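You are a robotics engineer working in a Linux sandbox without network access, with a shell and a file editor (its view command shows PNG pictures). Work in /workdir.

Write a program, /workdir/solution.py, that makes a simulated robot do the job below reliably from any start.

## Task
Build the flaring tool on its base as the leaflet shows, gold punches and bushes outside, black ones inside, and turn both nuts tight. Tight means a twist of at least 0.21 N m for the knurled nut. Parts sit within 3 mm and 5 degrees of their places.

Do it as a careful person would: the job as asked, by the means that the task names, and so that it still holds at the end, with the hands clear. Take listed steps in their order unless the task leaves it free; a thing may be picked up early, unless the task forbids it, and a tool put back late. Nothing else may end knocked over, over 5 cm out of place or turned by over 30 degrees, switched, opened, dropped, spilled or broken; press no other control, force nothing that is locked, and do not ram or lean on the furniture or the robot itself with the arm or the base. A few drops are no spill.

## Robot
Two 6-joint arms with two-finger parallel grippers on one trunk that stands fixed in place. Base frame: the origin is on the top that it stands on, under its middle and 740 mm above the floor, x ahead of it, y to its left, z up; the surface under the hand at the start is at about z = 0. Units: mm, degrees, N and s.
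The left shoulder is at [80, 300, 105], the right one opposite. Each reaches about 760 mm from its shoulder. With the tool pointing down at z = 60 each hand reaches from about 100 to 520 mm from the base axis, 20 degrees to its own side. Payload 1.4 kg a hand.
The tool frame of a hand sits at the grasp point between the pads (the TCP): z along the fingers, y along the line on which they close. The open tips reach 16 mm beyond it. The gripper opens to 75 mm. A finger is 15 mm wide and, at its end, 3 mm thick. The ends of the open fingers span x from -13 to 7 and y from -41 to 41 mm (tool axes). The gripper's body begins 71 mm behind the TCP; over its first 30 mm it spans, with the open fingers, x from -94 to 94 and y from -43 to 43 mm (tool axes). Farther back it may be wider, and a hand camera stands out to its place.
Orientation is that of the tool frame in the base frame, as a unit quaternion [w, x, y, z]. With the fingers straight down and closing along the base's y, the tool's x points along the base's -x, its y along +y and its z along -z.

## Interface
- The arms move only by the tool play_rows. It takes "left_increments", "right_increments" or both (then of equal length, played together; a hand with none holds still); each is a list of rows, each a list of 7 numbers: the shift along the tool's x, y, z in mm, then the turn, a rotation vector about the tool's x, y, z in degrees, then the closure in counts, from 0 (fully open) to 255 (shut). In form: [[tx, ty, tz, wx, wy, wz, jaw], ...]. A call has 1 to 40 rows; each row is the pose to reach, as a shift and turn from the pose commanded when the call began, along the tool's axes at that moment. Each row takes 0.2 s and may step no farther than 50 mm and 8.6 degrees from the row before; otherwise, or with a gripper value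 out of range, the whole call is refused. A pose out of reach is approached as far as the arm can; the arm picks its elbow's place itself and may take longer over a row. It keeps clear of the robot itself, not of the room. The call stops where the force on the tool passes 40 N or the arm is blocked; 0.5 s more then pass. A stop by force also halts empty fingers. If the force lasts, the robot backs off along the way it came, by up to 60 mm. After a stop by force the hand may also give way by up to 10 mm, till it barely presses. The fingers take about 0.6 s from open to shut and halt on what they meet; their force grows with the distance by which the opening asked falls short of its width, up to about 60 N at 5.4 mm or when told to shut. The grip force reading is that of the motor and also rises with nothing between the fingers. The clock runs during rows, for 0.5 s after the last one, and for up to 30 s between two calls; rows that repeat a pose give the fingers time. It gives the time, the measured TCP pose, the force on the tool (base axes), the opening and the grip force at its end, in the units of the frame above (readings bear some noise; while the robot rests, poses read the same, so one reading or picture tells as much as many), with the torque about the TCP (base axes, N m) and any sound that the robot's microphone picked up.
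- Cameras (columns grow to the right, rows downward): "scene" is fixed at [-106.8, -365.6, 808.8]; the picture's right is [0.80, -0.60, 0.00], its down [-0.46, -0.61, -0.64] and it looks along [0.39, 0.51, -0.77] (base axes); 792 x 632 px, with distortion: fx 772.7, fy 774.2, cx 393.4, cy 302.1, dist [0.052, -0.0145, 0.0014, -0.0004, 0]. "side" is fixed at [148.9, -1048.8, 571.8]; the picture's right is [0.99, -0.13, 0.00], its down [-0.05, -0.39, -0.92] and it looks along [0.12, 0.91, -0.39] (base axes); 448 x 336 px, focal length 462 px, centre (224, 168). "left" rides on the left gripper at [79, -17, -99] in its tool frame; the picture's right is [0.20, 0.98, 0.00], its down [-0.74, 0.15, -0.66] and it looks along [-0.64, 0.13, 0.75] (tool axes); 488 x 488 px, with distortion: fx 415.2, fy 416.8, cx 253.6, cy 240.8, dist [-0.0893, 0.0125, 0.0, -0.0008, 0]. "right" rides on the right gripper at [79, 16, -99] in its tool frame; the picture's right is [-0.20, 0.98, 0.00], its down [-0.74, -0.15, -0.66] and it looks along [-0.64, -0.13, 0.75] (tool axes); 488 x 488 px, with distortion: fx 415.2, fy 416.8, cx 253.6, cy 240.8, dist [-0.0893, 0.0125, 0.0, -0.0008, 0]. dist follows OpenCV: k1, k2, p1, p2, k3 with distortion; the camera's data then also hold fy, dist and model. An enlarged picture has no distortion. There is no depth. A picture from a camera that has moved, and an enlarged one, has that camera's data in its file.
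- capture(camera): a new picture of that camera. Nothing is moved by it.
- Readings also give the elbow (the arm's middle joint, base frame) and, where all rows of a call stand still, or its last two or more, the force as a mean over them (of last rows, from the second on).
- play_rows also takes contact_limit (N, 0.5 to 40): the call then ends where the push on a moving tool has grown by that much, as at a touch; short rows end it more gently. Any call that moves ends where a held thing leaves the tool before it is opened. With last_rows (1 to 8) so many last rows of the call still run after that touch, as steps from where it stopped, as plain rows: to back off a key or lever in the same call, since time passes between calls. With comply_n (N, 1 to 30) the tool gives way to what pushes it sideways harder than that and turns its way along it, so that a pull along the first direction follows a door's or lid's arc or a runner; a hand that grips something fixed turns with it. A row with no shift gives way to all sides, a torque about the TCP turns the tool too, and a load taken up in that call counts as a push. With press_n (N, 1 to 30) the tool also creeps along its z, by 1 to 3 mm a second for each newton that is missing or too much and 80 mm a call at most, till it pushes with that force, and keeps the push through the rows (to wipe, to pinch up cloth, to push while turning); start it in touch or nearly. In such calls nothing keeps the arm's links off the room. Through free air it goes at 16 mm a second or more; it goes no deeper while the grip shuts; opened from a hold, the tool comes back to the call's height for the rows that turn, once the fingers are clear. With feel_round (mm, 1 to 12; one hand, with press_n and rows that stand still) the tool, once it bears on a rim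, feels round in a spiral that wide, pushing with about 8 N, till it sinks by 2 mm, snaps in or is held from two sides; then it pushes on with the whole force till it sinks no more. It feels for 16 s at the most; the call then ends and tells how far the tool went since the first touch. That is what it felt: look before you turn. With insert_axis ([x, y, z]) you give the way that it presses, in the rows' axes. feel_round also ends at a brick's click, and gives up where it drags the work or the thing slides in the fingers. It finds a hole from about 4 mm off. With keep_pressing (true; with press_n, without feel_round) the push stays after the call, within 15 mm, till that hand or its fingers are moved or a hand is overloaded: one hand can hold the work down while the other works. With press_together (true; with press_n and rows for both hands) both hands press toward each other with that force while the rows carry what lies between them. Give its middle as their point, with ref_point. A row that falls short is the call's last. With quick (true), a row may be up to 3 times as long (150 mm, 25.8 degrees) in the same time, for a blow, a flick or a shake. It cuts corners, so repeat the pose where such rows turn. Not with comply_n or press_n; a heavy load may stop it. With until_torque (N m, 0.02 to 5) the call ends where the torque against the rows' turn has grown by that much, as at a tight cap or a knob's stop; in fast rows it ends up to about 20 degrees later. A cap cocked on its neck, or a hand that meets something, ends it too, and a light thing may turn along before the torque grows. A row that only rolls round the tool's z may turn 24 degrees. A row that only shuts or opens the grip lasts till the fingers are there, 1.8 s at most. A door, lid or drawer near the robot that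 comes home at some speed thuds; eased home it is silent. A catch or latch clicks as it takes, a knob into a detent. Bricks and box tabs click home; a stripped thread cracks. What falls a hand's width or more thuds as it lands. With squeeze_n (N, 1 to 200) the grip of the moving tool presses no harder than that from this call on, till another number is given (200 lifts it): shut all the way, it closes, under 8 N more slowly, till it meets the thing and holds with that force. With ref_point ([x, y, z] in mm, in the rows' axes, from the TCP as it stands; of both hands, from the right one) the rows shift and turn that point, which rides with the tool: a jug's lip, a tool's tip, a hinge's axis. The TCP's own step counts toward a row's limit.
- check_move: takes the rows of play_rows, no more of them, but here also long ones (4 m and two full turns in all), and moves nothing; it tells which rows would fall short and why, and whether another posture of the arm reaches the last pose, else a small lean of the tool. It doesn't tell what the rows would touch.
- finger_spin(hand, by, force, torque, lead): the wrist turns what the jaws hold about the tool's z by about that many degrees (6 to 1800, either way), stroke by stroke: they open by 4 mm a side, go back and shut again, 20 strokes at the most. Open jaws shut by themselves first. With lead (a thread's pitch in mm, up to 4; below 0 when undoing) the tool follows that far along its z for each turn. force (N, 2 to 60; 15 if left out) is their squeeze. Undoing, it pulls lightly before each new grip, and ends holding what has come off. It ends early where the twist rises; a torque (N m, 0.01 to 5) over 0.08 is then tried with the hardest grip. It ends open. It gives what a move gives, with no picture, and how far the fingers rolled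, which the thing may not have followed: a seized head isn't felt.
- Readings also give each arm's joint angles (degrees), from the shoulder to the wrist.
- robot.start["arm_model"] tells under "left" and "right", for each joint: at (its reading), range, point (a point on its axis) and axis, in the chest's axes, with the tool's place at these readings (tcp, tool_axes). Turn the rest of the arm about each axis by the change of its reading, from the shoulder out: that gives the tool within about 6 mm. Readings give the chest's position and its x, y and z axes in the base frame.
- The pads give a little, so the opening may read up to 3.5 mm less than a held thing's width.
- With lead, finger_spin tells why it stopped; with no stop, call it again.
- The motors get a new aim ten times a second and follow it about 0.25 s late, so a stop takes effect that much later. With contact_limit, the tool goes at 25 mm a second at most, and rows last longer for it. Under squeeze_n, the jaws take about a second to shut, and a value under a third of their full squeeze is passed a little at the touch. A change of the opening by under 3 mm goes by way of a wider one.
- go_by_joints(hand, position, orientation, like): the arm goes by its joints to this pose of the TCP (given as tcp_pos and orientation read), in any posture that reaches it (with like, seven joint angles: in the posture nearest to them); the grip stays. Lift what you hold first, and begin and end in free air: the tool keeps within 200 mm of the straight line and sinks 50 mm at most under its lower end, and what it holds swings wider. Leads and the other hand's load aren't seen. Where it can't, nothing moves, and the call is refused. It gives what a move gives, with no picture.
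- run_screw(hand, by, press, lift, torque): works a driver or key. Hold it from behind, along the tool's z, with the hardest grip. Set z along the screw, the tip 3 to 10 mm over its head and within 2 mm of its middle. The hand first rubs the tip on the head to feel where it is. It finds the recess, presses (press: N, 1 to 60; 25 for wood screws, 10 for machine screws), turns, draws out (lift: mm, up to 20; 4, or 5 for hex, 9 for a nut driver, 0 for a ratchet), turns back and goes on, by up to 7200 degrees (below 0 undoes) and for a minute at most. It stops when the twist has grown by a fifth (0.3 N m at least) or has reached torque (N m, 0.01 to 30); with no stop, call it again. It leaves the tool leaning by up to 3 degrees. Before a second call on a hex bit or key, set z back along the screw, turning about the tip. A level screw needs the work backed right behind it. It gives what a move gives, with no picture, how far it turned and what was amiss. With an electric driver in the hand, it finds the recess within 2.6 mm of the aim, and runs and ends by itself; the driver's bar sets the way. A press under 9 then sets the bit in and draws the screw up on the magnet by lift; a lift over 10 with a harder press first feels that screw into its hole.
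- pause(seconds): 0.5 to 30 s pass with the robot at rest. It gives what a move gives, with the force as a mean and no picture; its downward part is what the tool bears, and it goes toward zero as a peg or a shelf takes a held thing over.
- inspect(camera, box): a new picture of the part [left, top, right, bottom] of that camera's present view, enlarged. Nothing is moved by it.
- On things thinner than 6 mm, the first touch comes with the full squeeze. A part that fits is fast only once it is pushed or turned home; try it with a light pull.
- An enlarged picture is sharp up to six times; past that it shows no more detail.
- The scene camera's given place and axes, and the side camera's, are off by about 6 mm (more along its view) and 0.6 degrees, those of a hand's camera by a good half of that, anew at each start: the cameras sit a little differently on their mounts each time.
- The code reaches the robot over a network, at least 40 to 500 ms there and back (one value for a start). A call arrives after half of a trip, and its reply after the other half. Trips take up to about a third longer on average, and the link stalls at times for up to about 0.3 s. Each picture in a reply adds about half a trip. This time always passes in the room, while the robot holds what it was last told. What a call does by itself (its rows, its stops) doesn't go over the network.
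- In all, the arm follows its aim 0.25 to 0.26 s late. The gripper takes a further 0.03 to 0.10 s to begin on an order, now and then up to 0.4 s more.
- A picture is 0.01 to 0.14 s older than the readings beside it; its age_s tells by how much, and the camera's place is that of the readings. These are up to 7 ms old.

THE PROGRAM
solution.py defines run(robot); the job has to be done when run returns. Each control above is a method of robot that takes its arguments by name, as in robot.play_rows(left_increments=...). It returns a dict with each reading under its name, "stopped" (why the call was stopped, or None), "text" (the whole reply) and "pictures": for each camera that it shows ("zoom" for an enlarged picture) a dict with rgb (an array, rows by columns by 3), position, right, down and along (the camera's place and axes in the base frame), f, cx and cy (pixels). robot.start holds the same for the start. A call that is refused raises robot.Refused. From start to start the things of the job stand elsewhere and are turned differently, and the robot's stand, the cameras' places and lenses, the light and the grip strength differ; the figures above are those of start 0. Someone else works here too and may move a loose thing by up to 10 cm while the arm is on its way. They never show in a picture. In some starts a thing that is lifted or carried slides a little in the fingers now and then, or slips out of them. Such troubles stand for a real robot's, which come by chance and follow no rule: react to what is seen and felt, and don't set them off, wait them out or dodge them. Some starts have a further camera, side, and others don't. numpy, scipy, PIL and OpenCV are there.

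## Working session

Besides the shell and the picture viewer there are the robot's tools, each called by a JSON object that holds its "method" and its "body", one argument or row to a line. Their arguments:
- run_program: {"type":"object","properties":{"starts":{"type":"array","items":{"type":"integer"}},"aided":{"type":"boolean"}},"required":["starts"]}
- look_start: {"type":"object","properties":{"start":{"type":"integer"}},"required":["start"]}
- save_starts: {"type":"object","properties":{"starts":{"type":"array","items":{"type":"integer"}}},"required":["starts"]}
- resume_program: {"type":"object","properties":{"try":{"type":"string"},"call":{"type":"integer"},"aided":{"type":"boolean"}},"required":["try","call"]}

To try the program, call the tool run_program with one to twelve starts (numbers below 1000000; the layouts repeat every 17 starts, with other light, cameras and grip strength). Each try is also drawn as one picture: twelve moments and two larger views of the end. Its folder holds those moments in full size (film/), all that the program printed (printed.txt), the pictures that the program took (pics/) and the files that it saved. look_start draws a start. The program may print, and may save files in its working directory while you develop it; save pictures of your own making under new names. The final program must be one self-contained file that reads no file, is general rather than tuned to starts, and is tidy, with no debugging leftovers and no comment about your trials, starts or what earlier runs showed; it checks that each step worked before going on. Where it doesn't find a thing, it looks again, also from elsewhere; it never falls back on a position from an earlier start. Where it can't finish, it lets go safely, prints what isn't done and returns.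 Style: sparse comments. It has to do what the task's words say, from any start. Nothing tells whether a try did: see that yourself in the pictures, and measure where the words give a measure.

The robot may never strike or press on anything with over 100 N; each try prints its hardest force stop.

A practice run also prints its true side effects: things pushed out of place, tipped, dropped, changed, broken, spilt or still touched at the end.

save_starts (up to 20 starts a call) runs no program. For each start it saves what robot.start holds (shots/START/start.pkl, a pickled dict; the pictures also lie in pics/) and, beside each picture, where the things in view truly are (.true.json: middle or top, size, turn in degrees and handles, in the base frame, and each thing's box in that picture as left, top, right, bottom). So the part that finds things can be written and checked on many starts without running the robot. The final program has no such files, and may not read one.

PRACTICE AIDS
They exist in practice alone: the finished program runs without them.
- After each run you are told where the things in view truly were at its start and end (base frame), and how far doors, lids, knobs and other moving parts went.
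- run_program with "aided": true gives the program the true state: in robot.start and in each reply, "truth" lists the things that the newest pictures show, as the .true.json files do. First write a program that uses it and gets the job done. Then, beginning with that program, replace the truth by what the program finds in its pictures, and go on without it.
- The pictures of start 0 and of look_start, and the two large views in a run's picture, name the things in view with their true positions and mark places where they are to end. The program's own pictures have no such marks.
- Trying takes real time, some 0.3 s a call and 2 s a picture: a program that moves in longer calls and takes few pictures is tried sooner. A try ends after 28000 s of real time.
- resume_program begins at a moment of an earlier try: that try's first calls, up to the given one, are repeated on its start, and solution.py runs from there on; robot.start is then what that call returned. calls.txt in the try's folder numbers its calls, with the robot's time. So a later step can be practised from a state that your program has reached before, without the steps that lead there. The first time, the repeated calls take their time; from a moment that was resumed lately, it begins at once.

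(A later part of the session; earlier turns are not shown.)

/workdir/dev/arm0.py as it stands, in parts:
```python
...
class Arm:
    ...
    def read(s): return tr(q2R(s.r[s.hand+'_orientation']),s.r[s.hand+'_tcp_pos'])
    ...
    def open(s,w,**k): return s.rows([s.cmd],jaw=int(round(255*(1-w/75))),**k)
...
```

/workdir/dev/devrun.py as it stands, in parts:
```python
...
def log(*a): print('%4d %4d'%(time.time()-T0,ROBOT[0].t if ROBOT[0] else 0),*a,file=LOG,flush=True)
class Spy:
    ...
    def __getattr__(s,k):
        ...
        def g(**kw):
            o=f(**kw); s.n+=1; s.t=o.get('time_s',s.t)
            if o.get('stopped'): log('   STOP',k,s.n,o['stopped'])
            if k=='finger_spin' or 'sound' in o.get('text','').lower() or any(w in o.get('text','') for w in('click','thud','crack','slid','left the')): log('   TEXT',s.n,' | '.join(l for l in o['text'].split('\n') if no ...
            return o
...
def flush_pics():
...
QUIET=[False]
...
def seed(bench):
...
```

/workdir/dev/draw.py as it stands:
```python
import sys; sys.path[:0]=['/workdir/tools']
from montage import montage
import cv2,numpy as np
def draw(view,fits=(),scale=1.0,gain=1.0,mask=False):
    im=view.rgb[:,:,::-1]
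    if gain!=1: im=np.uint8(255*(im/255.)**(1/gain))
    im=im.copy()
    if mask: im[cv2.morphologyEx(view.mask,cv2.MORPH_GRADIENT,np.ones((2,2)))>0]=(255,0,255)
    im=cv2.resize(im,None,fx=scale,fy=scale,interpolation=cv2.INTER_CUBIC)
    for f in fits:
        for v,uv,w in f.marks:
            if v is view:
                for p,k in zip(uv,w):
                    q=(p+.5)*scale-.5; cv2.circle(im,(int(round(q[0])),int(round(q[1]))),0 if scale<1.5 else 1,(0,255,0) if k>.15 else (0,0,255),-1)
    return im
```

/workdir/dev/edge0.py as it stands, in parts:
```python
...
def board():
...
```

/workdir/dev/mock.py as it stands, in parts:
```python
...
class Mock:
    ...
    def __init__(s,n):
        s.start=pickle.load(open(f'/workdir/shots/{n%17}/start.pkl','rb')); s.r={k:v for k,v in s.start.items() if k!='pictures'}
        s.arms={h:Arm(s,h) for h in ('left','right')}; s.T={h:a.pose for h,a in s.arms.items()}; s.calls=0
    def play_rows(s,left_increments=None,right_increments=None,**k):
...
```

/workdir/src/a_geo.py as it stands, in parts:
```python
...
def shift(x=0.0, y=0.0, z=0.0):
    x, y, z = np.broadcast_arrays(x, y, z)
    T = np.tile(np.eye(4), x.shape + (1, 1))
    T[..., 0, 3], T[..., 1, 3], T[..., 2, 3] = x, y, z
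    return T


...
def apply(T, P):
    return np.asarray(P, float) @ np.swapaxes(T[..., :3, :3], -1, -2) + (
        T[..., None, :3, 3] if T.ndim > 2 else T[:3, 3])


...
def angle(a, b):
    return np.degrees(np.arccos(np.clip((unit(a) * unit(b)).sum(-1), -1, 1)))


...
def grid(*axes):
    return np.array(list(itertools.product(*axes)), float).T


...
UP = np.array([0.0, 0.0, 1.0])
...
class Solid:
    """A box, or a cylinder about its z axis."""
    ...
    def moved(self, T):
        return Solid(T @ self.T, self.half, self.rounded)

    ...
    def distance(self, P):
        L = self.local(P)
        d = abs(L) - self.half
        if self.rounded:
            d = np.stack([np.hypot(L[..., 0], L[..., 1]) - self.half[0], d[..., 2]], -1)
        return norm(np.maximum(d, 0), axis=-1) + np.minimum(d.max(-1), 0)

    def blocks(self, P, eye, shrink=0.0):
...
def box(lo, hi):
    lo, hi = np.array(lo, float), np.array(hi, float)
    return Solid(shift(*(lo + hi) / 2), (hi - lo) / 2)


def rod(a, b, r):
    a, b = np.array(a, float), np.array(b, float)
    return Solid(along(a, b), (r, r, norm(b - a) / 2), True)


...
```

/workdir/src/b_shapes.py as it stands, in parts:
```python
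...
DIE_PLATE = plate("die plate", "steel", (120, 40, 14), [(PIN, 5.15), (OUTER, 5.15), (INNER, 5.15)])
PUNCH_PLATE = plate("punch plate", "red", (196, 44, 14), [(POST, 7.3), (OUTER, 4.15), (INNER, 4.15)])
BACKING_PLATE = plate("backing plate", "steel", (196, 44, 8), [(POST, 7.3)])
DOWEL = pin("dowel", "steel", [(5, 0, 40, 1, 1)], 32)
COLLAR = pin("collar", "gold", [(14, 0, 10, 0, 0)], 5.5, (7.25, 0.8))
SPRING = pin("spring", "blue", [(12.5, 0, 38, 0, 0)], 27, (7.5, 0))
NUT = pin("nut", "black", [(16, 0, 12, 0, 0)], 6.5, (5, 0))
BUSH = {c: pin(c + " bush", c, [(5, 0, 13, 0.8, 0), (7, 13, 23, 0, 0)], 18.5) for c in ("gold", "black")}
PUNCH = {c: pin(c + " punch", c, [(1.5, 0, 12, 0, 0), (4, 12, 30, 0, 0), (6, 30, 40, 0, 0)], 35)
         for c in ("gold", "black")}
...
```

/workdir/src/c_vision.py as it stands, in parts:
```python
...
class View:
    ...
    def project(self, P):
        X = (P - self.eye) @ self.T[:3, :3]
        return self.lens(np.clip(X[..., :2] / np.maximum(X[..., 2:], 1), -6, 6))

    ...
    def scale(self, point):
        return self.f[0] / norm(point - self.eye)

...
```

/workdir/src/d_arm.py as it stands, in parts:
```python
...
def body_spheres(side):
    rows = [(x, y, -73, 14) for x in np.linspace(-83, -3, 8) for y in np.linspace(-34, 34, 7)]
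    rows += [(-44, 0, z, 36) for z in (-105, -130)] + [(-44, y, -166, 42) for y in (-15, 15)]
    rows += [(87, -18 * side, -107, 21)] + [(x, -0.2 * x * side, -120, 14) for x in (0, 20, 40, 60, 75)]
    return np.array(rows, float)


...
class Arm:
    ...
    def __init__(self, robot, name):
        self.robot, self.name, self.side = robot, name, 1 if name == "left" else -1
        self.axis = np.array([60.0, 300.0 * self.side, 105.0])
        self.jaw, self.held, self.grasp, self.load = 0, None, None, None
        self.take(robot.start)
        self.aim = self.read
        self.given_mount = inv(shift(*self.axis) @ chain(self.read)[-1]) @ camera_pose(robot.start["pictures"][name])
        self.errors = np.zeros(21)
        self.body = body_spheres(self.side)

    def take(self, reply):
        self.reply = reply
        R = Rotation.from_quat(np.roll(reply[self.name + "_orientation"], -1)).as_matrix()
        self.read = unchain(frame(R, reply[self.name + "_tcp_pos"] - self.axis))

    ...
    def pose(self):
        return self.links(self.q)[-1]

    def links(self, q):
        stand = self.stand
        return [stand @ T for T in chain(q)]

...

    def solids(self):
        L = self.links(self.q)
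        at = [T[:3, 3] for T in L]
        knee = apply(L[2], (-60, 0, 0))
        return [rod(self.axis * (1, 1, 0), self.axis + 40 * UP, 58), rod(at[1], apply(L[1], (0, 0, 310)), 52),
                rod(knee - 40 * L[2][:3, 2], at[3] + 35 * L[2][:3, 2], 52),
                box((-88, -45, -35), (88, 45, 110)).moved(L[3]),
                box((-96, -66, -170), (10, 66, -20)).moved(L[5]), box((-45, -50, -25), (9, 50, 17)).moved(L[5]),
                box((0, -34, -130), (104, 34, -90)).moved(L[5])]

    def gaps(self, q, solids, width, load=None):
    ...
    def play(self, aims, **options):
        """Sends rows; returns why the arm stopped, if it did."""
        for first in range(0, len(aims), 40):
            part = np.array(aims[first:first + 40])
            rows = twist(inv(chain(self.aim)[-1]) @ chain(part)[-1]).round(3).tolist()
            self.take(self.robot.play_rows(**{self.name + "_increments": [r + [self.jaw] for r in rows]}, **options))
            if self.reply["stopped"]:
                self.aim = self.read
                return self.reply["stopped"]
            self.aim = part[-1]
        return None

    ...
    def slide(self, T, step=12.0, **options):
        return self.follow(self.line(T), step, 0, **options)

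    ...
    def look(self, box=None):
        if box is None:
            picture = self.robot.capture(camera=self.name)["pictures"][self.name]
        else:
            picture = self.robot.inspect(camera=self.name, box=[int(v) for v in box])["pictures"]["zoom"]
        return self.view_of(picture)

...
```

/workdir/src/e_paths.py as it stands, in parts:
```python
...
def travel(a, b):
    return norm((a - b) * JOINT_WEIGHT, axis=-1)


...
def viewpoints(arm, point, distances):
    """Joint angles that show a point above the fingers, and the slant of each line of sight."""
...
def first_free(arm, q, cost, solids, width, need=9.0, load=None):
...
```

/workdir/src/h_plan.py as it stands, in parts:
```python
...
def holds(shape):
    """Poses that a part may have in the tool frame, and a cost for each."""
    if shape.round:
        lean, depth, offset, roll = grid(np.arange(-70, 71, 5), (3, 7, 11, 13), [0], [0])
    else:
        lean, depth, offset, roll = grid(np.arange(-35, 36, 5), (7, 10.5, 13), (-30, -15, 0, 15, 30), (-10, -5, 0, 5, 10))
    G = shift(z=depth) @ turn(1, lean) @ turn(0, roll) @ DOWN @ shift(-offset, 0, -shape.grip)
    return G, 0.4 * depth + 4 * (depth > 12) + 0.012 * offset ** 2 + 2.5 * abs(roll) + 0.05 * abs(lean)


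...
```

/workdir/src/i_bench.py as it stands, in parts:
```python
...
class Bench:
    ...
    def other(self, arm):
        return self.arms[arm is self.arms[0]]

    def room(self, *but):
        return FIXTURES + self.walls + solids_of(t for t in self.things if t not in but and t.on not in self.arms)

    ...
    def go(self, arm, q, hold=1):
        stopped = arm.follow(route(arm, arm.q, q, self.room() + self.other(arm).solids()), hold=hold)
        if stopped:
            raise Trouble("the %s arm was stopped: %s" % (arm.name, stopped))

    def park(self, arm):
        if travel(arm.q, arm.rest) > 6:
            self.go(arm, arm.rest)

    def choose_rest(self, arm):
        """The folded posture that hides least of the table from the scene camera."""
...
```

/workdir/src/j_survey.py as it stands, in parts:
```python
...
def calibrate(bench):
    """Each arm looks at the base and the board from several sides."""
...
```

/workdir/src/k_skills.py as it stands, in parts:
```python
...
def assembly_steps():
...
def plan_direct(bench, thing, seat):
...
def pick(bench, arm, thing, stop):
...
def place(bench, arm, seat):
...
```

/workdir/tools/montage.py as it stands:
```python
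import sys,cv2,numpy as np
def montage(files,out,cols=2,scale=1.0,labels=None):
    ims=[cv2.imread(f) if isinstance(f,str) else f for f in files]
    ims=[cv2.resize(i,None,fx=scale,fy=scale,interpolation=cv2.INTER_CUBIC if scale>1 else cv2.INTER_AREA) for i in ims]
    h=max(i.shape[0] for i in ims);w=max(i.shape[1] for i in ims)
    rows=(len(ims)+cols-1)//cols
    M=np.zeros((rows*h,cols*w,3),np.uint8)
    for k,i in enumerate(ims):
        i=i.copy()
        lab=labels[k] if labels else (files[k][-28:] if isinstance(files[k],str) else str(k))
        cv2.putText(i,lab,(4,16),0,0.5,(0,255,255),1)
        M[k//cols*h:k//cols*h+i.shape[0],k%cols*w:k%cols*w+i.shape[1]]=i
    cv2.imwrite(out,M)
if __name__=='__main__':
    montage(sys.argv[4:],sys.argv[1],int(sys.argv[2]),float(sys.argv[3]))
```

```bash
cd /workdir && python3 - <<'EOF'
p='/workdir/src/h_plan.py'; s=open(p).read()
s=s.replace("grid(np.arange(-70, 71, 5), (3, 7, 11, 13), [0], [0])","grid(np.arange(-70, 71, 5) if shape is not NUT else [0], (3, 7, 11, 13), [0], [0])")
open(p,'w').write(s)
EOF
cat > solution.py <<'EOF'
import sys; sys.path.insert(0,'/workdir/dev')
from devrun import *
from k_skills import *
def run(robot):
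    robot=Spy(robot)
    b=Bench(robot); seed(b)
    try:
        for a in b.arms: b.choose_rest(a); b.park(a)
        QUIET[0]=True; calibrate(b); QUIET[0]=False
        for a in b.arms: log(a.errors)
        for step in assembly_steps():
            for seat in step:
                c=[t for t in b.things if t.shape is seat.shape and t.on is not b.base]
                if not c: continue
                p=plan_direct(b,c[0],seat)
                if not p: log('no plan',seat.shape.name); continue
                _,arm,s1,s2=p; G=inv(s1.tool)@s1.part
                log('==',robot.n,seat.shape.name,round(p[0],1),arm.name,'lean',round(float(angle(G[:3,2],-UP)*np.sign(G[0,2]))),'at',apply(G,(0,0,seat.shape.grip)))
                pick(b,arm,c[0],s1); r=place(b,arm,seat)
                if seat.shape is NUT:
                    arm.slide(shift(z=-5)@arm.pose,2,contact_limit=10); log(robot.n,arm.pose[:3,3],arm.q)
                    for k in range(3):
                        arm.take(robot.finger_spin(hand=arm.name,by=1800,force=20,torque=0.3,lead=1.5)); log(robot.n,arm.pose[:3,3],arm.q,arm.width); arm.look()
                    return
    except Exception: log(traceback.format_exc())
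    finally: flush_pics()
EOF
```

```text
(no output)
```

{"method": "run_program", "body": {
  "starts": [0,16]
}}

```text
start 0: the program ran to its end; ended at 217 s after 100 calls; force stops 0; side effects: none; picture: runs/017_start0/film.png
truly, at the start (base frame, mm): tool base middle [255.0, 111.0, 58.0], turned 150.0 degrees; die plate middle [218.0, -187.0, 7.0], turned -87.0 degrees; punch plate middle [448.0, 133.0, 7.0], turned -119.0 degrees; backing plate middle [509.0, -121.0, 26.0], turned -77.0 degrees; gold die bush middle [317.0, 458.0, 34.0], turned -90.0 degrees; gold punch middle [554.0, 218.0, 5.0], turned -71.0 degrees; black die bush middle [317.0, 354.0, 34.0], turned -90.0 degrees; black punch middle [231.0, 313.0, 5.0], turned -57.0 degrees; black die bush middle [317.0, 302.0, 34.0], turned -90.0 degrees; black punch middle [549.0, 372.0, 5.0], turned 14.0 degrees; gold die bush middle [317.0, 406.0, 34.0], turned -90.0 degrees; gold punch middle [339.0, 246.0, 5.0], turned -134.0 degrees; dowel pin middle [277.0, 246.0, 20.0], turned -29.0 degrees; brass collar middle [421.0, 406.0, 40.0], turned -90.0 degrees; die spring middle [473.0, 406.0, 54.0], turned -90.0 degrees; dowel pin middle [324.0, 510.0, 20.0], turned 60.0 degrees
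truly, at the end (base frame, mm): tool base middle [255.0, 111.0, 58.0], turned 150.0 degrees; die plate middle [218.0, -187.0, 7.0], turned -87.0 degrees; punch plate middle [448.0, 133.0, 7.0], turned -119.0 degrees; backing plate middle [509.0, -121.0, 26.0], turned -77.0 degrees; gold die bush middle [317.0, 458.0, 34.0], turned -90.0 degrees; gold punch middle [554.0, 218.0, 5.0], turned -71.0 degrees; black punch middle [549.0, 372.0, 5.0], turned 14.0 degrees; gold die bush middle [317.0, 406.0, 34.0], turned -90.0 degrees; gold punch middle [339.0, 246.0, 5.0], turned -134.0 degrees; dowel pin middle [298.0, 86.0, 26.0], turned 89.0 degrees; brass collar middle [421.0, 406.0, 40.0], turned -90.0 degrees; die spring middle [473.0, 406.0, 54.0], turned -90.0 degrees; dowel pin middle [211.0, 136.0, 26.0], turned 133.0 degrees; brass collar middle [421.0, 354.0, 40.0], turned -90.0 degrees; die spring middle [473.0, 354.0, 54.0], turned -90.0 degrees; knurled nut middle [473.0, 458.0, 43.0], turned -90.0 degrees

start 16: the program ran to its end; ended at 175 s after 96 calls; force stops 0; side effects: none; picture: runs/017_start16/film.png
truly, at the start (base frame, mm): tool base middle [255.0, 58.0, 58.0], turned -165.0 degrees; die plate middle [233.0, -246.0, 7.0], turned -99.0 degrees; punch plate middle [460.0, -231.0, 29.0], turned -91.0 degrees; backing plate middle [546.0, -233.0, 26.0], turned -91.0 degrees; gold die bush middle [324.0, 457.0, 34.0], turned -88.0 degrees; gold punch middle [427.0, 566.0, 5.0], turned 154.0 degrees; black die bush middle [329.0, 353.0, 34.0], turned -88.0 degrees; black punch middle [634.0, 442.0, 5.0], turned -139.0 degrees; black die bush middle [331.0, 301.0, 34.0], turned -88.0 degrees; black punch middle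 [411.0, 220.0, 5.0], turned -59.0 degrees; gold die bush middle [326.0, 405.0, 34.0], turned -88.0 degrees; gold punch middle [240.0, 221.0, 5.0], turned 92.0 degrees; dowel pin middle [541.0, 370.0, 20.0], turned -2.0 degrees; brass collar middle [430.0, 409.0, 40.0], turned -88.0 degrees; die spring middle [482.0, 412.0, 54.0], turned -88.0 degrees; dowel pin middle [225.0, 198.0, 20.0], turned 71.0 degrees
truly, at the end (base frame, mm): tool base middle [255.0, 58.0, 58.0], turned -165.0 degrees; die plate middle [241.0, -148.0, 7.0], turned -100.0 degrees; punch plate middle [460.0, -231.0, 29.0], turned -91.0 degrees; backing plate middle [546.0, -233.0, 26.0], turned -91.0 degrees; gold die bush middle [324.0, 457.0, 34.0], turned -88.0 degrees; gold punch middle [427.0, 566.0, 5.0], turned 154.0 degrees; black die bush middle [329.0, 353.0, 34.0], turned -88.0 degrees; black punch middle [634.0, 442.0, 5.0], turned -139.0 degrees; black die bush middle [331.0, 301.0, 34.0], turned -88.0 degrees; black punch middle [411.0, 220.0, 5.0], turned -59.0 degrees; gold die bush middle [326.0, 405.0, 34.0], turned -88.0 degrees; gold punch middle [240.0, 221.0, 5.0], turned 92.0 degrees; dowel pin middle [304.0, 71.0, 26.0], turned 89.0 degrees; brass collar middle [430.0, 409.0, 40.0], turned -88.0 degrees; die spring middle [482.0, 412.0, 54.0], turned -88.0 degrees; dowel pin middle [207.0, 45.0, 26.0], turned 135.0 degrees
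```

```bash
cd /workdir && cat runs/017_start0/log.txt | cut -c1-170; echo; tail -n +24 runs/017_start16/log.txt | cut -c1-170
```

```text
  57   99 [-0.9  0.8  0.1 -2.6  1.5 -0.4 -0.   0.  -0.2  0.8  4.1 -0.9 -0.8 -0.1 -0.  -0.2  0.  -1.1 -1.2  1.5 -0. ]
  57   99 [-1.2  0.3 -0.2  0.9 -0.4 -1.6  0.   0.   0.5  0.8 -6.1  1.8  6.8 -0.   0.2 -0.1 -0.4 -0.4  0.9 -1.3  0.2]
  57   99 == 34 dowel 6.5 left lean 5 at [0. 0. 3.]
  59  103    fit#36 dowel         sup 0.63 n 84 [ 7.6 -5.4 -0.  -0.   0.1  0. ] [0.2 0.5 0.7]
  61  105    fit#38 dowel         sup 0.58 n 95 [ 0.4 -0.5 -0.1 -0.   0.1  0. ] [0.2 0.6 0.7]
  66  116   grip 8.8 [-0.7 -0.1  0.8 -0.1  0.1 -0.2] [ 0.1 -0.7 -0.1  0.2  0.2 -0. ]
  68  118    fit#47 dowel         sup 0.92 n 24 [-0.8  0.  -0.3  0.  -0.3  0. ] [0.6 0.2 0.6]
  68  118   place 2.7657955190214727 0.0 [-51.8  13.1 111.5  55.2  -4.3  99.4]
  75  127    fit#49 dowel         sup 0.91 n 23 [-0.1 -0.  -0.   0.  -0.3  0. ] [0.4 0.2 0.5]
  75  127    fit#49 base          sup 0.76 n 649 [-0.6 -0.   1.4 -0.   0.2  0. ] [0.1 0.1 0.2]
  77  130    fit#51 dowel         sup 0.78 n 23 [ 0.   0.1 -0.  -0.   0.  -0. ] [0.4 0.3 0.5]
  78  130    fit#51 base          sup 0.78 n 628 [-1.1 -0.4  1.3 -0.   0.2 -0.1] [0.1 0.1 0.2]
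  81  135   at gate 14 [-0.1  0.  -0.7]
  82  137   probe [-0.4 -0.3  0.3] [-0.3, 0.3, 2.1]
  83  139   home [-0.3 -0.4 -0.3] [0.5, 0.0, 2.2]
  84  139    fit#57 dowel         sup 0.75 n 8 [-0.   0.  -0.   0.   0.1  0. ] [0.6 0.3 0.5]
  84  139    fit#57 base          sup 0.81 n 543 [-1.1 -0.5  1.3 -0.   0.2  0. ] [0.1 0.2 0.2]
  87  143    fit#60 base          sup 0.78 n 647 [-1.  -0.2  1.6 -0.   0.2  0. ] [0.1 0.1 0.2]
  87  143    fit#60 dowel         sup 0.91 n 68 [ 0.  -0.  -0.9  0.   0.  -0. ] [0.2 0.2 0.8]
  87  143 == 60 dowel 5.3 left lean 0 at [-0.  0.  3.]
  90  149    fit#62 dowel         sup 0.69 n 83 [12.3 -5.7  0.1 -0.   0.   0. ] [0.6 0.6 0.7]
  92  152    fit#64 dowel         sup 0.99 n 95 [ 2.5 -2.   0.1 -0.   0.1 -0. ] [0.4 0.4 0.7]
 106  163   grip 8.8 [ 0.8  0.6 -0.1 -0.2  0.1  0. ] [ 0.9  0.1  0.2 -0.1  0.2 -0.1]
 108  165    fit#73 dowel         sup 0.92 n 26 [-0.1  0.  -0.  -0.  -0.5 -0. ] [0.5 0.2 0.6]
 108  165   place 1.822399722100567 0.0 [-37.6   1.  124.2  55.9   1.1 -51.4]
 112  170    fit#75 dowel         sup 0.96 n 27 [-0.   0.  -0.  -0.   0.3 -0. ] [0.4 0.2 0.5]
 112  170    fit#75 base          sup 0.61 n 731 [ 0.1  0.5  0.1  0.2 -0.   0. ] [0.1 0.1 0.2]
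 114  172    fit#77 dowel         sup 1.00 n 26 [-0.   0.  -0.  -0.   0.1 -0. ] [0.4 0.2 0.5]
 114  172    fit#77 base          sup 0.69 n 684 [-0.6 -0.6  0.8 -0.1  0.3 -0.2] [0.1 0.1 0.2]
 120  181   at gate 14 [-0.3 -0.  -0.1]
 121  184   probe [ 0.1  0.3 -0.1] [0.0, -0.1, 1.1]
 122  185   home [ 0.5  0.3 -0.9] [-0.2, 0.5, 0.5]
 123  185    fit#86 dowel         sup 0.88 n 8 [ 0.1 -0.   0.  -0.  -0.1  0. ] [0.5 0.3 0.5]
 123  185    fit#86 base          sup 0.73 n 592 [ 0.3  0.1  1.  -0.1  0.3 -0. ] [0.1 0.1 0.2]
 126  189    fit#89 base          sup 0.67 n 721 [-0.6 -0.   0.7  0.   0.2 -0.1] [0.1 0.1 0.2]
 126  189    fit#89 dowel         sup 0.96 n 70 [ 0.1 -0.2 -1.8  0.1  0.  -0. ] [0.3 0.2 0.7]
 126  189 == 89 die plate 15.2 left lean -20 at [ 0.  0. 13.]
 129  195    fit#91 die plate     sup 0.85 n 503 [-3.2 -9.1  2.  -1.5 -0.2 -1.5] [0.1 0.4 0.4]
 131  197    fit#93 die plate     sup 0.87 n 504 [ 0.5  0.9  0.7  0.  -0.1  0.1] [0.1 0.4 0.3]
 140  216   grip 0.0 [  3.6   5.6 -33.9  -0.9   3.   -2.3] [  4.    5.1 -32.8  -0.7   2.9  -2.2]
 140  216 Traceback (most recent call last):
  File "solution.py", line 19, in run
    pick(b,arm,c[0],s1); r=place(b,arm,seat)
    ~~~~^^^^^^^^^^^^^^^
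  File "/workdir/src/k_skills.py", line 81, in pick
    raise Trouble("the jaws did not close on the %s" % thing.shape.name)
d_arm.Trouble: the jaws did not close on the die plate


  88  140    fit#70 dowel         sup 0.92 n 24 [-1.  -0.  -0.3  0.1 -0.1  0. ] [0.5 0.2 0.6]
  88  140   place 1.918339584152195 0.0 [-50.6  10.6 113.1  56.7   0.5 -80.1]
  90  143    fit#72 dowel         sup 0.67 n 24 [ 0.  -0.  -0.   0.   0.2  0. ] [0.4 0.2 0.5]
  91  143    fit#72 base          sup 0.82 n 486 [-0.7 -0.8  1.7  0.3 -0.  -0.2] [0.1 0.1 0.3]
  92  145    fit#74 dowel         sup 0.79 n 24 [-0.   0.  -0.  -0.   0.1  0. ] [0.4 0.2 0.5]
  92  145    fit#74 base          sup 0.85 n 462 [-0.9 -0.7  1.6  0.2  0.  -0.2] [0.1 0.1 0.2]
  96  151   at gate 14 [ 0.4 -0.4 -0.5]
  98  153   probe [ 1.  -0.1  0.1] [2.3, -2.9, 1.0]
  99  154   home [ 1.1 -0.2 -0.7] [-0.3, 0.0, 2.4]
  99  154    fit#83 dowel         sup 0.83 n 6 [-0. -0. -0. -0.  0.  0.] [0.6 0.3 0.5]
 100  154    fit#83 base          sup 0.86 n 415 [-0.1 -0.3  1.7  0.   0.1 -0. ] [0.1 0.2 0.2]
 102  157    fit#86 base          sup 0.88 n 477 [ 0.3  0.2  1.6  0.2  0.  -0. ] [0.1 0.1 0.3]
 102  157    fit#86 dowel         sup 0.87 n 62 [-0.1  0.1 -0.4  0.  -0.  -0. ] [0.2 0.2 0.7]
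 102  157 == 86 die plate 13.4 right lean -10 at [-0.   0.  10.5]
 106  166    fit#89 die plate     sup 0.19 n 461 [-5.5 10.7  0.2  0.1 -0.  -1.4] [0.7 0.8 0.6]
 108  168    fit#91 die plate     sup 0.20 n 450 [-0.9 -0.6  0.   0.  -0.  -0.2] [0.7 0.8 0.6]
 110  174   grip 0.0 [-0.4 -0.5 -0.1 -0.  -0.  -0.1] [-0.1 -1.3 -0.3  0.3 -0.2  0.1]
 110  174 Traceback (most recent call last):
  File "solution.py", line 19, in run
    pick(b,arm,c[0],s1); r=place(b,arm,seat)
    ~~~~^^^^^^^^^^^^^^^
  File "/workdir/src/k_skills.py", line 81, in pick
    raise Trouble("the jaws did not close on the %s" % thing.shape.name)
d_arm.Trouble: the jaws did not close on the die plate
```

```bash
cd /workdir && ls runs/017_start0/fits runs/017_start0/film | tr '\n' ' '; F=runs/017_start0/fits; python3 tools/montage.py viz/m1.png 3 0.75 $F/0036.jpg $F/0047.jpg $F/0051.jpg $F/0060.jpg $F/0077.jpg $F/0093.jpg; tail -5 runs/017_start0/calls.txt
```

```text
runs/017_start0/film: 00_0s.png 01_25s.png 02_36s.png 03_53s.png 04_66s.png 05_87s.png 06_100s.png 07_119s.png 08_136s.png 09_161s.png 10_181s.png 11_217s.png  runs/017_start0/fits: 0036.jpg 0038.jpg 0047.jpg 0049.jpg 0051.jpg 0057.jpg 0060.jpg 0062.jpg 0064.jpg 0073.jpg 0075.jpg 0077.jpg 0086.jpg 0089.jpg 0091.jpg 0093.jpg 96 206.9 s play_rows
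97 210.3 s play_rows
98 213.7 s play_rows
99 215.2 s play_rows
100 216.7 s play_rows
```

View /workdir/viz/m1.png

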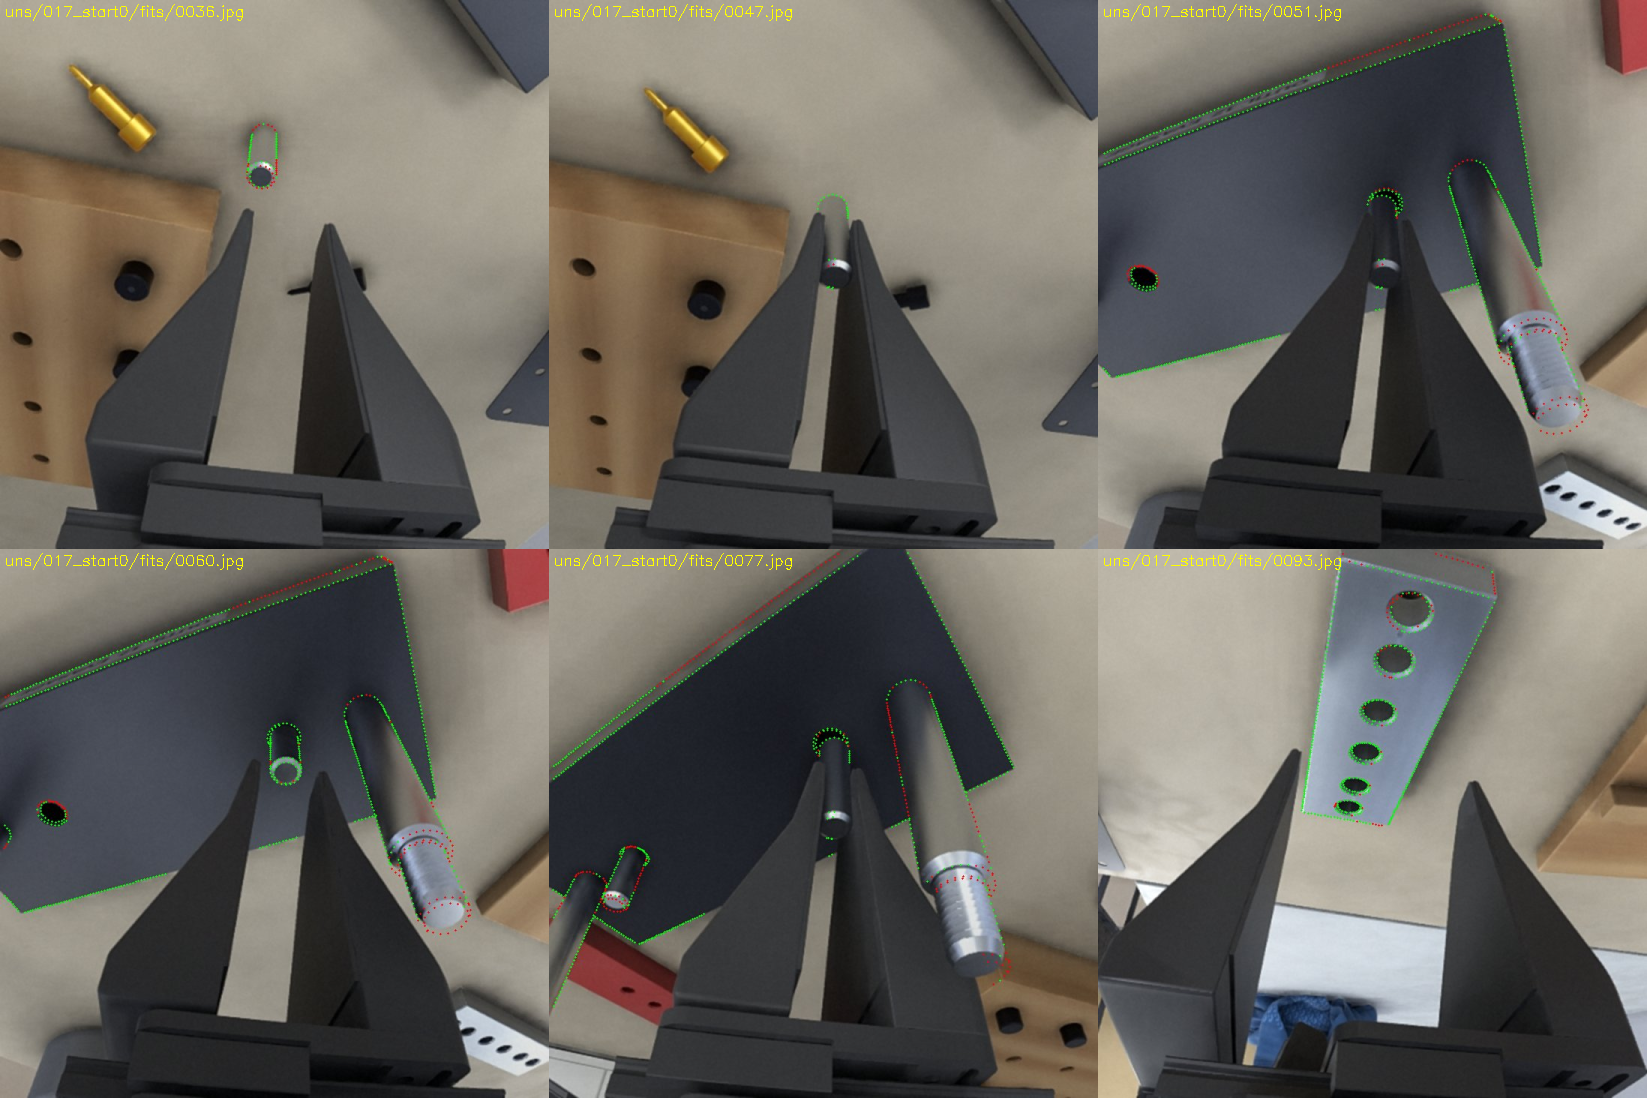

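View /workdir/runs/017_start0/film.png

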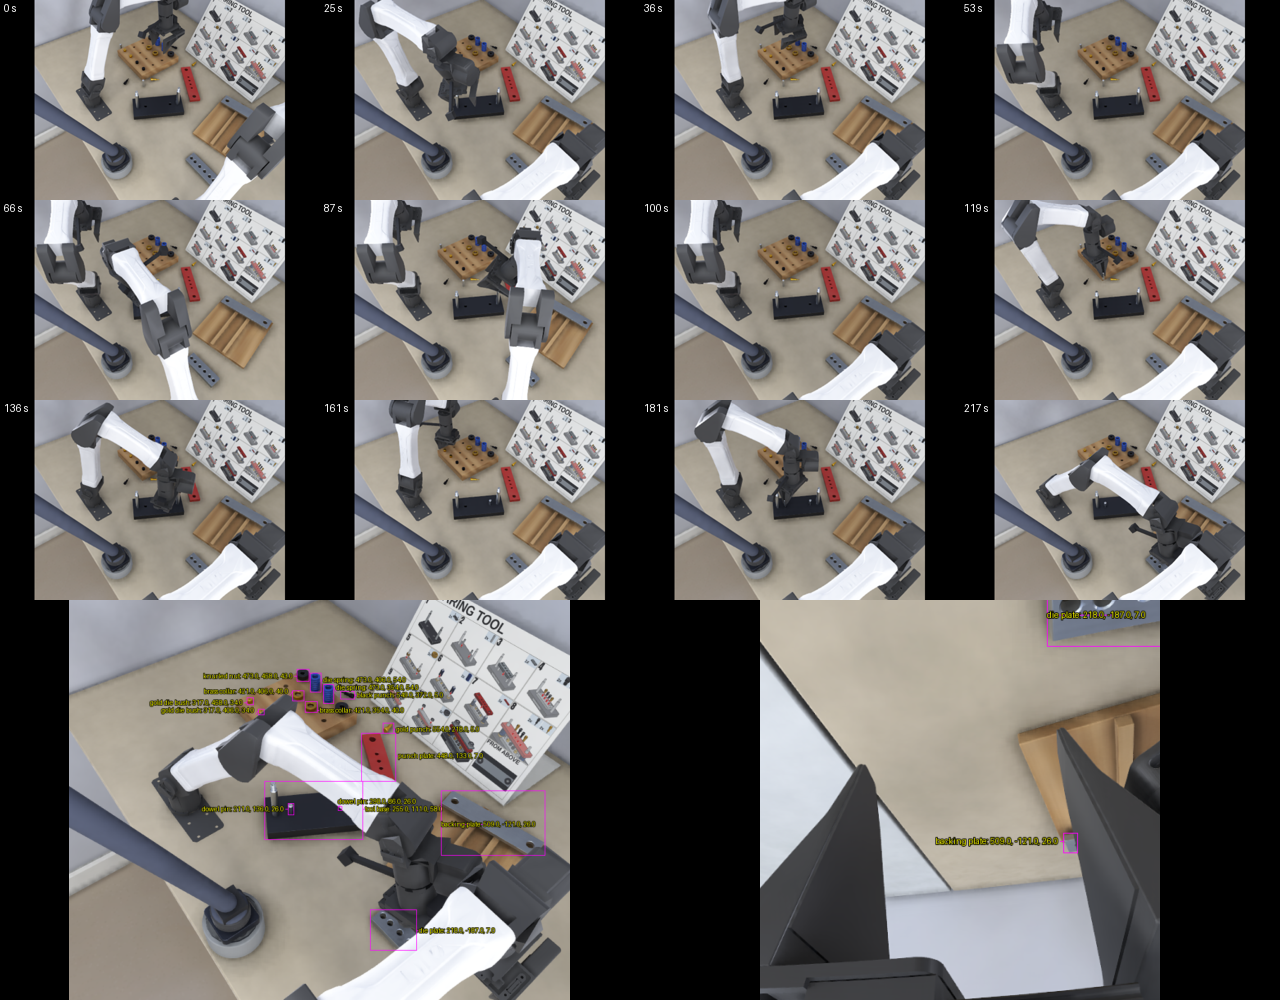

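```bash
cd /workdir && cp solution.py dev/sol_skills.py && cat > solution.py <<'EOF'
import sys; sys.path.insert(0,'/workdir/dev')
from devrun import *
def run(robot):
    log(robot.start['text'])
    log(robot.check_move(left_increments=[[0,0,10,0,0,0,0],[0,0,30,0,0,0,0]])['text'])
    log(robot.play_rows(left_increments=[[0,0,-10,0,0,0,0]])['text'])
EOF
```

```text
(no output)
```

{"method": "resume_program", "body": {
  "try": "017_start0",
  "call": 94
}}

```text
start 0: the program ran to its end; ended at 203 s after 2 calls; force stops 0; side effects: none; picture: runs/018_start0/film.png
truly, at the start (base frame, mm): tool base middle [255.0, 111.0, 58.0], turned 150.0 degrees; die plate middle [218.0, -187.0, 7.0], turned -87.0 degrees; punch plate middle [448.0, 133.0, 7.0], turned -119.0 degrees; backing plate middle [509.0, -121.0, 26.0], turned -77.0 degrees; gold die bush middle [317.0, 458.0, 34.0], turned -90.0 degrees; gold punch middle [554.0, 218.0, 5.0], turned -71.0 degrees; black die bush middle [317.0, 354.0, 34.0], turned -90.0 degrees; black punch middle [231.0, 313.0, 5.0], turned -57.0 degrees; black die bush middle [317.0, 302.0, 34.0], turned -90.0 degrees; black punch middle [549.0, 372.0, 5.0], turned 14.0 degrees; gold die bush middle [317.0, 406.0, 34.0], turned -90.0 degrees; gold punch middle [339.0, 246.0, 5.0], turned -134.0 degrees; dowel pin middle [277.0, 246.0, 20.0], turned -29.0 degrees; brass collar middle [421.0, 406.0, 40.0], turned -90.0 degrees; die spring middle [473.0, 406.0, 54.0], turned -90.0 degrees; dowel pin middle [324.0, 510.0, 20.0], turned 60.0 degrees
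truly, at the end (base frame, mm): tool base middle [255.0, 111.0, 58.0], turned 150.0 degrees; die plate middle [218.0, -187.0, 7.0], turned -87.0 degrees; punch plate middle [448.0, 133.0, 7.0], turned -119.0 degrees; backing plate middle [509.0, -121.0, 26.0], turned -77.0 degrees; gold die bush middle [317.0, 458.0, 34.0], turned -90.0 degrees; gold punch middle [554.0, 218.0, 5.0], turned -71.0 degrees; black punch middle [549.0, 372.0, 5.0], turned 14.0 degrees; gold die bush middle [317.0, 406.0, 34.0], turned -90.0 degrees; dowel pin middle [298.0, 86.0, 26.0], turned 89.0 degrees; brass collar middle [421.0, 406.0, 40.0], turned -90.0 degrees; die spring middle [473.0, 406.0, 54.0], turned -90.0 degrees; dowel pin middle [211.0, 136.0, 26.0], turned 133.0 degrees; brass collar middle [421.0, 354.0, 40.0], turned -90.0 degrees; die spring middle [473.0, 354.0, 54.0], turned -90.0 degrees; knurled nut middle [473.0, 458.0, 43.0], turned -90.0 degrees; knurled nut middle [473.0, 302.0, 43.0], turned -90.0 degrees
```

```bash
cd /workdir && cat $(ls -d runs/* | tail -1)/log.txt | cut -c1-400
```

```text
 103    0 time_s: 200.4
left_tcp_pos: [227.5, -163.1, 51.7]
left_orientation: [0.105, 0.671, 0.728, -0.094]
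left_contact_force: [2.1, -5.2, 0.1]
left_moment: [0.0, 0.01, -0.01]
left_width: 51.4
left_finger_force: 0.0
left_joint angles: [70.0, 48.1, 0.0, 52.5, 63.7, 85.9, -14.8]
left_elbow: [134.0, 97.0, 280.9]
left hand out of reach, approached as far as the arm can: row 6 (row 6: the arm would meet the other arm; short by 5.0 mm and 0.0 degrees)
right_tcp_pos: [216.6, -298.6, 118.1]
right_orientation: [0.173, 0.0, 0.985, -0.003]
right_contact_force: [0.7, -0.7, 0.6]
right_moment: [-0.08, 0.04, 0.06]
right_width: 74.9
right_finger_force: 0.0
right_joint angles: [0.9, -35.4, 0.0, 130.3, 65.2, 90.6, 0.8]
right_elbow: [-73.2, -302.1, 320.1]
left joints allow a turn about the tool's z of: [100.0, -20.0]
chest position: [-0.1, -0.0, 105.2]
chest axes: [[1.0, 0.0, 0.0], [0.0, 1.0, 0.0], [0.0, 0.0, 1.0]]
 104    0 left hand would fall short: row 1, 2 (row 1: the arm would meet the other arm; short by 10.0 mm and 0.0 degrees; no clear posture reaches the last pose from here; it does with the tool turned by [-10.0, -11.0, 3.0] degrees about the base axes)
 104    0 time_s: 202.6
left_tcp_pos: [227.8, -160.9, 59.4]
left_orientation: [0.104, 0.671, 0.728, -0.094]
left_contact_force: [0.9, -3.5, -0.7]
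left_moment: [-0.05, 0.0, 0.03]
left_width: 74.5
left_finger_force: 0.0
left_joint angles: [69.9, 47.8, 0.0, 51.2, 65.4, 85.9, -14.9]
left_elbow: [134.0, 97.0, 282.1]
right_tcp_pos: [216.6, -298.6, 118.0]
right_orientation: [0.173, 0.0, 0.985, -0.003]
right_contact_force: [-0.2, 0.1, 1.0]
right_moment: [-0.1, 0.07, 0.03]
right_width: 74.9
right_finger_force: 0.1
right_joint angles: [0.9, -35.4, 0.0, 130.3, 65.2, 90.6, 0.8]
right_elbow: [-73.2, -302.1, 320.1]
left joints allow a turn about the tool's z of: [100.0, -130.0]
chest position: [-0.1, -0.0, 105.2]
chest axes: [[1.0, 0.0, 0.0], [0.0, 1.0, 0.0], [0.0, 0.0, 1.0]]
```

```bash
cd /workdir && python3 - <<'EOF'
p='/workdir/src/d_arm.py'; s=open(p).read()
s=s.replace('''            if self.reply["stopped"]:
                self.aim = self.read
                return self.reply["stopped"]
''','''            stopped = self.reply["stopped"] or ("out of reach" in self.reply["text"] and "out of reach")
            if stopped:
                self.aim = self.read
                return stopped
''')
s=s.replace('''    def solids(self):
        L = self.links(self.q)''','''    def solids(self, margin=0.0):
        L = self.links(self.q)''')
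s=s.replace('''        return [rod(self.axis * (1, 1, 0), self.axis + 40 * UP, 58), rod(at[1], apply(L[1], (0, 0, 310)), 52),
                rod(knee - 40 * L[2][:3, 2], at[3] + 35 * L[2][:3, 2], 52),
                box((-88, -45, -35), (88, 45, 110)).moved(L[3]),
                box((-96, -66, -170), (10, 66, -20)).moved(L[5]), box((-45, -50, -25), (9, 50, 17)).moved(L[5]),
                box((0, -34, -130), (104, 34, -90)).moved(L[5])]
''','''        parts = [rod(self.axis * (1, 1, 0), self.axis + 40 * UP, 58), rod(at[1], apply(L[1], (0, 0, 310)), 52),
                 rod(knee - 40 * L[2][:3, 2], at[3] + 35 * L[2][:3, 2], 52),
                 box((-88, -45, -35), (88, 45, 110)).moved(L[3]),
                 box((-96, -66, -170), (10, 66, -20)).moved(L[5]), box((-45, -50, -25), (9, 50, 17)).moved(L[5]),
                 box((0, -34, -130), (104, 34, -90)).moved(L[5])]
        return [Solid(s.T, s.half + margin, s.rounded) for s in parts]
''')
s=s.replace("        self.body = body_spheres(self.side)\n","        self.body = body_spheres(self.side)\n        self.rest = np.array([45.0 * self.side, -35, 130, 66, 0, 0])\n")
open(p,'w').write(s)
p='/workdir/src/i_bench.py'; s=open(p).read()
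s=s.replace("self.other(arm).solids())","self.other(arm).solids(30))")
open(p,'w').write(s)
p='/workdir/dev/mock.py'; s=open(p).read()
s=s.replace("s.calls=0","s.calls=0; s.r['text']=''; s.r['stopped']=None")
open(p,'w').write(s)
EOF
cat >> dev/devrun.py <<'EOF'
import b_shapes
SHAPES={s.name:s for s in list(vars(b_shapes).values())+list(b_shapes.BUSH.values())+list(b_shapes.PUNCH.values()) if isinstance(s,b_shapes.Shape)}
class _P(pickle.Pickler):
    def persistent_id(s,o):
        if isinstance(o,b_shapes.Shape): return o.name
        if isinstance(o,Spy): return 'robot'
class _U(pickle.Unpickler):
    def persistent_load(s,k): return ROBOT[0] if k=='robot' else SHAPES[k]
def save(o,name=None):
    os.makedirs('state',exist_ok=True)
    with open(name or 'state/%d.pkl'%ROBOT[0].n,'wb') as f: _P(f).dump(o)
def load(f): return _U(open(f,'rb')).load()
EOF
cat > solution.py <<'EOF'
import sys; sys.path.insert(0,'/workdir/dev')
from devrun import *
from k_skills import *
def run(robot):
    robot=Spy(robot)
    b=Bench(robot); seed(b); out=[]
    try:
        for a in b.arms: b.park(a)
        QUIET[0]=True; calibrate(b)
        a=b.arms[0]; A=b.base.T; B=b.board.T
        def th(sh): return [t for t in b.things if t.shape is sh][0]
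        off=np.array([7,-5,0])
        T=[('post',a,apply(A,(80,0,105)),40),('basehole',a,apply(A,(50,0,20)),40),('corner',a,apply(A,(100,45,10)),50),('dowel',a,th(DOWEL).centre+off,60),('collar',a,th(COLLAR).centre,50),('spring',a,th(SPRING).centre,60),('nut',a,th(NUT).centre,50),
           ('bush',a,apply(B,(-78,78,40)),40),('bush',a,apply(B,(-78,-78,40)),40),('punch',a,np.array([339,246,5])+off,65),('pp',a,apply(th(PUNCH_PLATE).T,(55,0,14))+off,110),('die',b.arms[1],apply(th(DIE_PLATE).T,(25,0,14))+off,100),('back',b.arms[1],apply(th(BACKING_PLATE).T,(70,0,8))+off,90)]
        for name,a,p,size in T:
            b.park(b.other(a))
            for want in (68,35,5):
                q,eyes,slant=viewpoints(a,p,(190,220,260))
                cost=abs(slant-want)+0.03*travel(q,a.q)+0.05*norm(eyes-p,axis=1)+50*np.any([s.blocks(p,eyes) for s in b.room() if s.distance(p)>14],0)
                k=first_free(a,q,cost,b.room()+b.other(a).solids(30),75)
                b.go(a,q[k],3); v=a.look(); uv=v.project(p); h=size/2*v.scale(p)
                z=a.look(np.r_[uv-h,uv+h].clip(0,487))
                for w in (v,z): del w.tone, w.arm
                out.append((name,p,v,z))
    except Exception: log(traceback.format_exc())
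    finally: save((out,b.things),'close.pkl')
EOF
```

```text
(no output)
```

{"method": "run_program", "body": {
  "starts": [0]
}}

```text
start 0: the program ran to its end; ended at 142 s after 54 calls; force stops 0; side effects: none; picture: runs/019_start0/film.png
truly, at the start (base frame, mm): tool base middle [255.0, 111.0, 58.0], turned 150.0 degrees; die plate middle [218.0, -187.0, 7.0], turned -87.0 degrees; punch plate middle [448.0, 133.0, 7.0], turned -119.0 degrees; backing plate middle [509.0, -121.0, 26.0], turned -77.0 degrees; gold die bush middle [317.0, 458.0, 34.0], turned -90.0 degrees; gold punch middle [554.0, 218.0, 5.0], turned -71.0 degrees; black die bush middle [317.0, 354.0, 34.0], turned -90.0 degrees; black punch middle [231.0, 313.0, 5.0], turned -57.0 degrees; black die bush middle [317.0, 302.0, 34.0], turned -90.0 degrees; black punch middle [549.0, 372.0, 5.0], turned 14.0 degrees; gold die bush middle [317.0, 406.0, 34.0], turned -90.0 degrees; gold punch middle [339.0, 246.0, 5.0], turned -134.0 degrees; dowel pin middle [277.0, 246.0, 20.0], turned -29.0 degrees; brass collar middle [421.0, 406.0, 40.0], turned -90.0 degrees; die spring middle [473.0, 406.0, 54.0], turned -90.0 degrees; dowel pin middle [324.0, 510.0, 20.0], turned 60.0 degrees
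truly, at the end (base frame, mm): tool base middle [255.0, 111.0, 58.0], turned 150.0 degrees; die plate middle [218.0, -187.0, 7.0], turned -87.0 degrees; punch plate middle [448.0, 133.0, 7.0], turned -119.0 degrees; backing plate middle [509.0, -121.0, 26.0], turned -77.0 degrees; gold die bush middle [317.0, 458.0, 34.0], turned -90.0 degrees; gold punch middle [554.0, 218.0, 5.0], turned -71.0 degrees; black die bush middle [317.0, 354.0, 34.0], turned -90.0 degrees; black die bush middle [317.0, 302.0, 34.0], turned -90.0 degrees; black punch middle [549.0, 372.0, 5.0], turned 14.0 degrees; gold die bush middle [317.0, 406.0, 34.0], turned -90.0 degrees; gold punch middle [339.0, 246.0, 5.0], turned -134.0 degrees; dowel pin middle [277.0, 246.0, 20.0], turned -29.0 degrees; brass collar middle [421.0, 406.0, 40.0], turned -90.0 degrees; die spring middle [473.0, 406.0, 54.0], turned -90.0 degrees; dowel pin middle [324.0, 510.0, 20.0], turned 60.0 degrees; brass collar middle [421.0, 354.0, 40.0], turned -90.0 degrees
```

```bash
cd /workdir && cat runs/019_start0/log.txt | tail -8; cat runs/019_start0/calls.txt | tail -5
```

```text
  79  142 Traceback (most recent call last):
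  File "solution.py", line 21, in run
    b.go(a,q[k],3); v=a.look(); uv=v.project(p); h=size/2*v.scale(p)
    ~~~~^^^^^^^^^^
  File "/workdir/src/i_bench.py", line 34, in go
    raise Trouble("the %s arm was stopped: %s" % (arm.name, stopped))
d_arm.Trouble: the left arm was stopped: out of reach

50 133.3 s inspect
51 136.7 s play_rows
52 137.2 s capture
53 137.9 s inspect
54 142.0 s play_rows
```

```bash
cd /workdir && python3 - <<'EOF'
p='/workdir/dev/devrun.py'; s=open(p).read()
s=s.replace("('click','thud','crack','slid','left the')","('click','thud','crack','slid','left the','out of reach','short')")
s=s.replace("('left_','right_','chest','time_s')))[:400])","('left_','right_','chest','time_s')))[:400],o.get('left_joint angles'),o.get('right_joint angles'))")
open(p,'w').write(s)
p='/workdir/solution.py'; s=open(p).read()
s=s.replace("                b.go(a,q[k],3); v=a.look()","""                try: b.go(a,q[k],3)
                except Trouble as e: log(e,name,q[k]); continue
                v=a.look()""")
open(p,'w').write(s)
EOF
```

```text
(no output)
```

{"method": "run_program", "body": {
  "starts": [0]
}}

```text
start 0: the program ran to its end; ended at 308 s after 146 calls; force stops 0; side effects: none; picture: runs/020_start0/film.png
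truly, at the start (base frame, mm): tool base middle [255.0, 111.0, 58.0], turned 150.0 degrees; die plate middle [218.0, -187.0, 7.0], turned -87.0 degrees; punch plate middle [448.0, 133.0, 7.0], turned -119.0 degrees; backing plate middle [509.0, -121.0, 26.0], turned -77.0 degrees; gold die bush middle [317.0, 458.0, 34.0], turned -90.0 degrees; gold punch middle [554.0, 218.0, 5.0], turned -71.0 degrees; black die bush middle [317.0, 354.0, 34.0], turned -90.0 degrees; black punch middle [231.0, 313.0, 5.0], turned -57.0 degrees; black die bush middle [317.0, 302.0, 34.0], turned -90.0 degrees; black punch middle [549.0, 372.0, 5.0], turned 14.0 degrees; gold die bush middle [317.0, 406.0, 34.0], turned -90.0 degrees; gold punch middle [339.0, 246.0, 5.0], turned -134.0 degrees; dowel pin middle [277.0, 246.0, 20.0], turned -29.0 degrees; brass collar middle [421.0, 406.0, 40.0], turned -90.0 degrees; die spring middle [473.0, 406.0, 54.0], turned -90.0 degrees; dowel pin middle [324.0, 510.0, 20.0], turned 60.0 degrees
truly, at the end (base frame, mm): tool base middle [255.0, 111.0, 58.0], turned 150.0 degrees; die plate middle [218.0, -187.0, 7.0], turned -87.0 degrees; punch plate middle [448.0, 133.0, 7.0], turned -119.0 degrees; backing plate middle [509.0, -121.0, 26.0], turned -77.0 degrees; gold die bush middle [319.0, 460.0, 34.0], turned -89.0 degrees; gold punch middle [554.0, 218.0, 5.0], turned -71.0 degrees; black die bush middle [321.0, 356.0, 34.0], turned -89.0 degrees; black punch middle [231.0, 313.0, 5.0], turned -57.0 degrees; black die bush middle [323.0, 304.0, 34.0], turned -89.0 degrees; black punch middle [549.0, 372.0, 5.0], turned 14.0 degrees; gold die bush middle [320.0, 409.0, 34.0], turned -89.0 degrees; gold punch middle [339.0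, 246.0, 5.0], turned -134.0 degrees; dowel pin middle [289.0, 238.0, 5.0], turned -133.0 degrees; brass collar middle [424.0, 410.0, 40.0], turned -89.0 degrees; die spring middle [476.0, 411.0, 54.0], turned -89.0 degrees; dowel pin middle [324.0, 510.0, 20.0], turned 60.0 degrees
```

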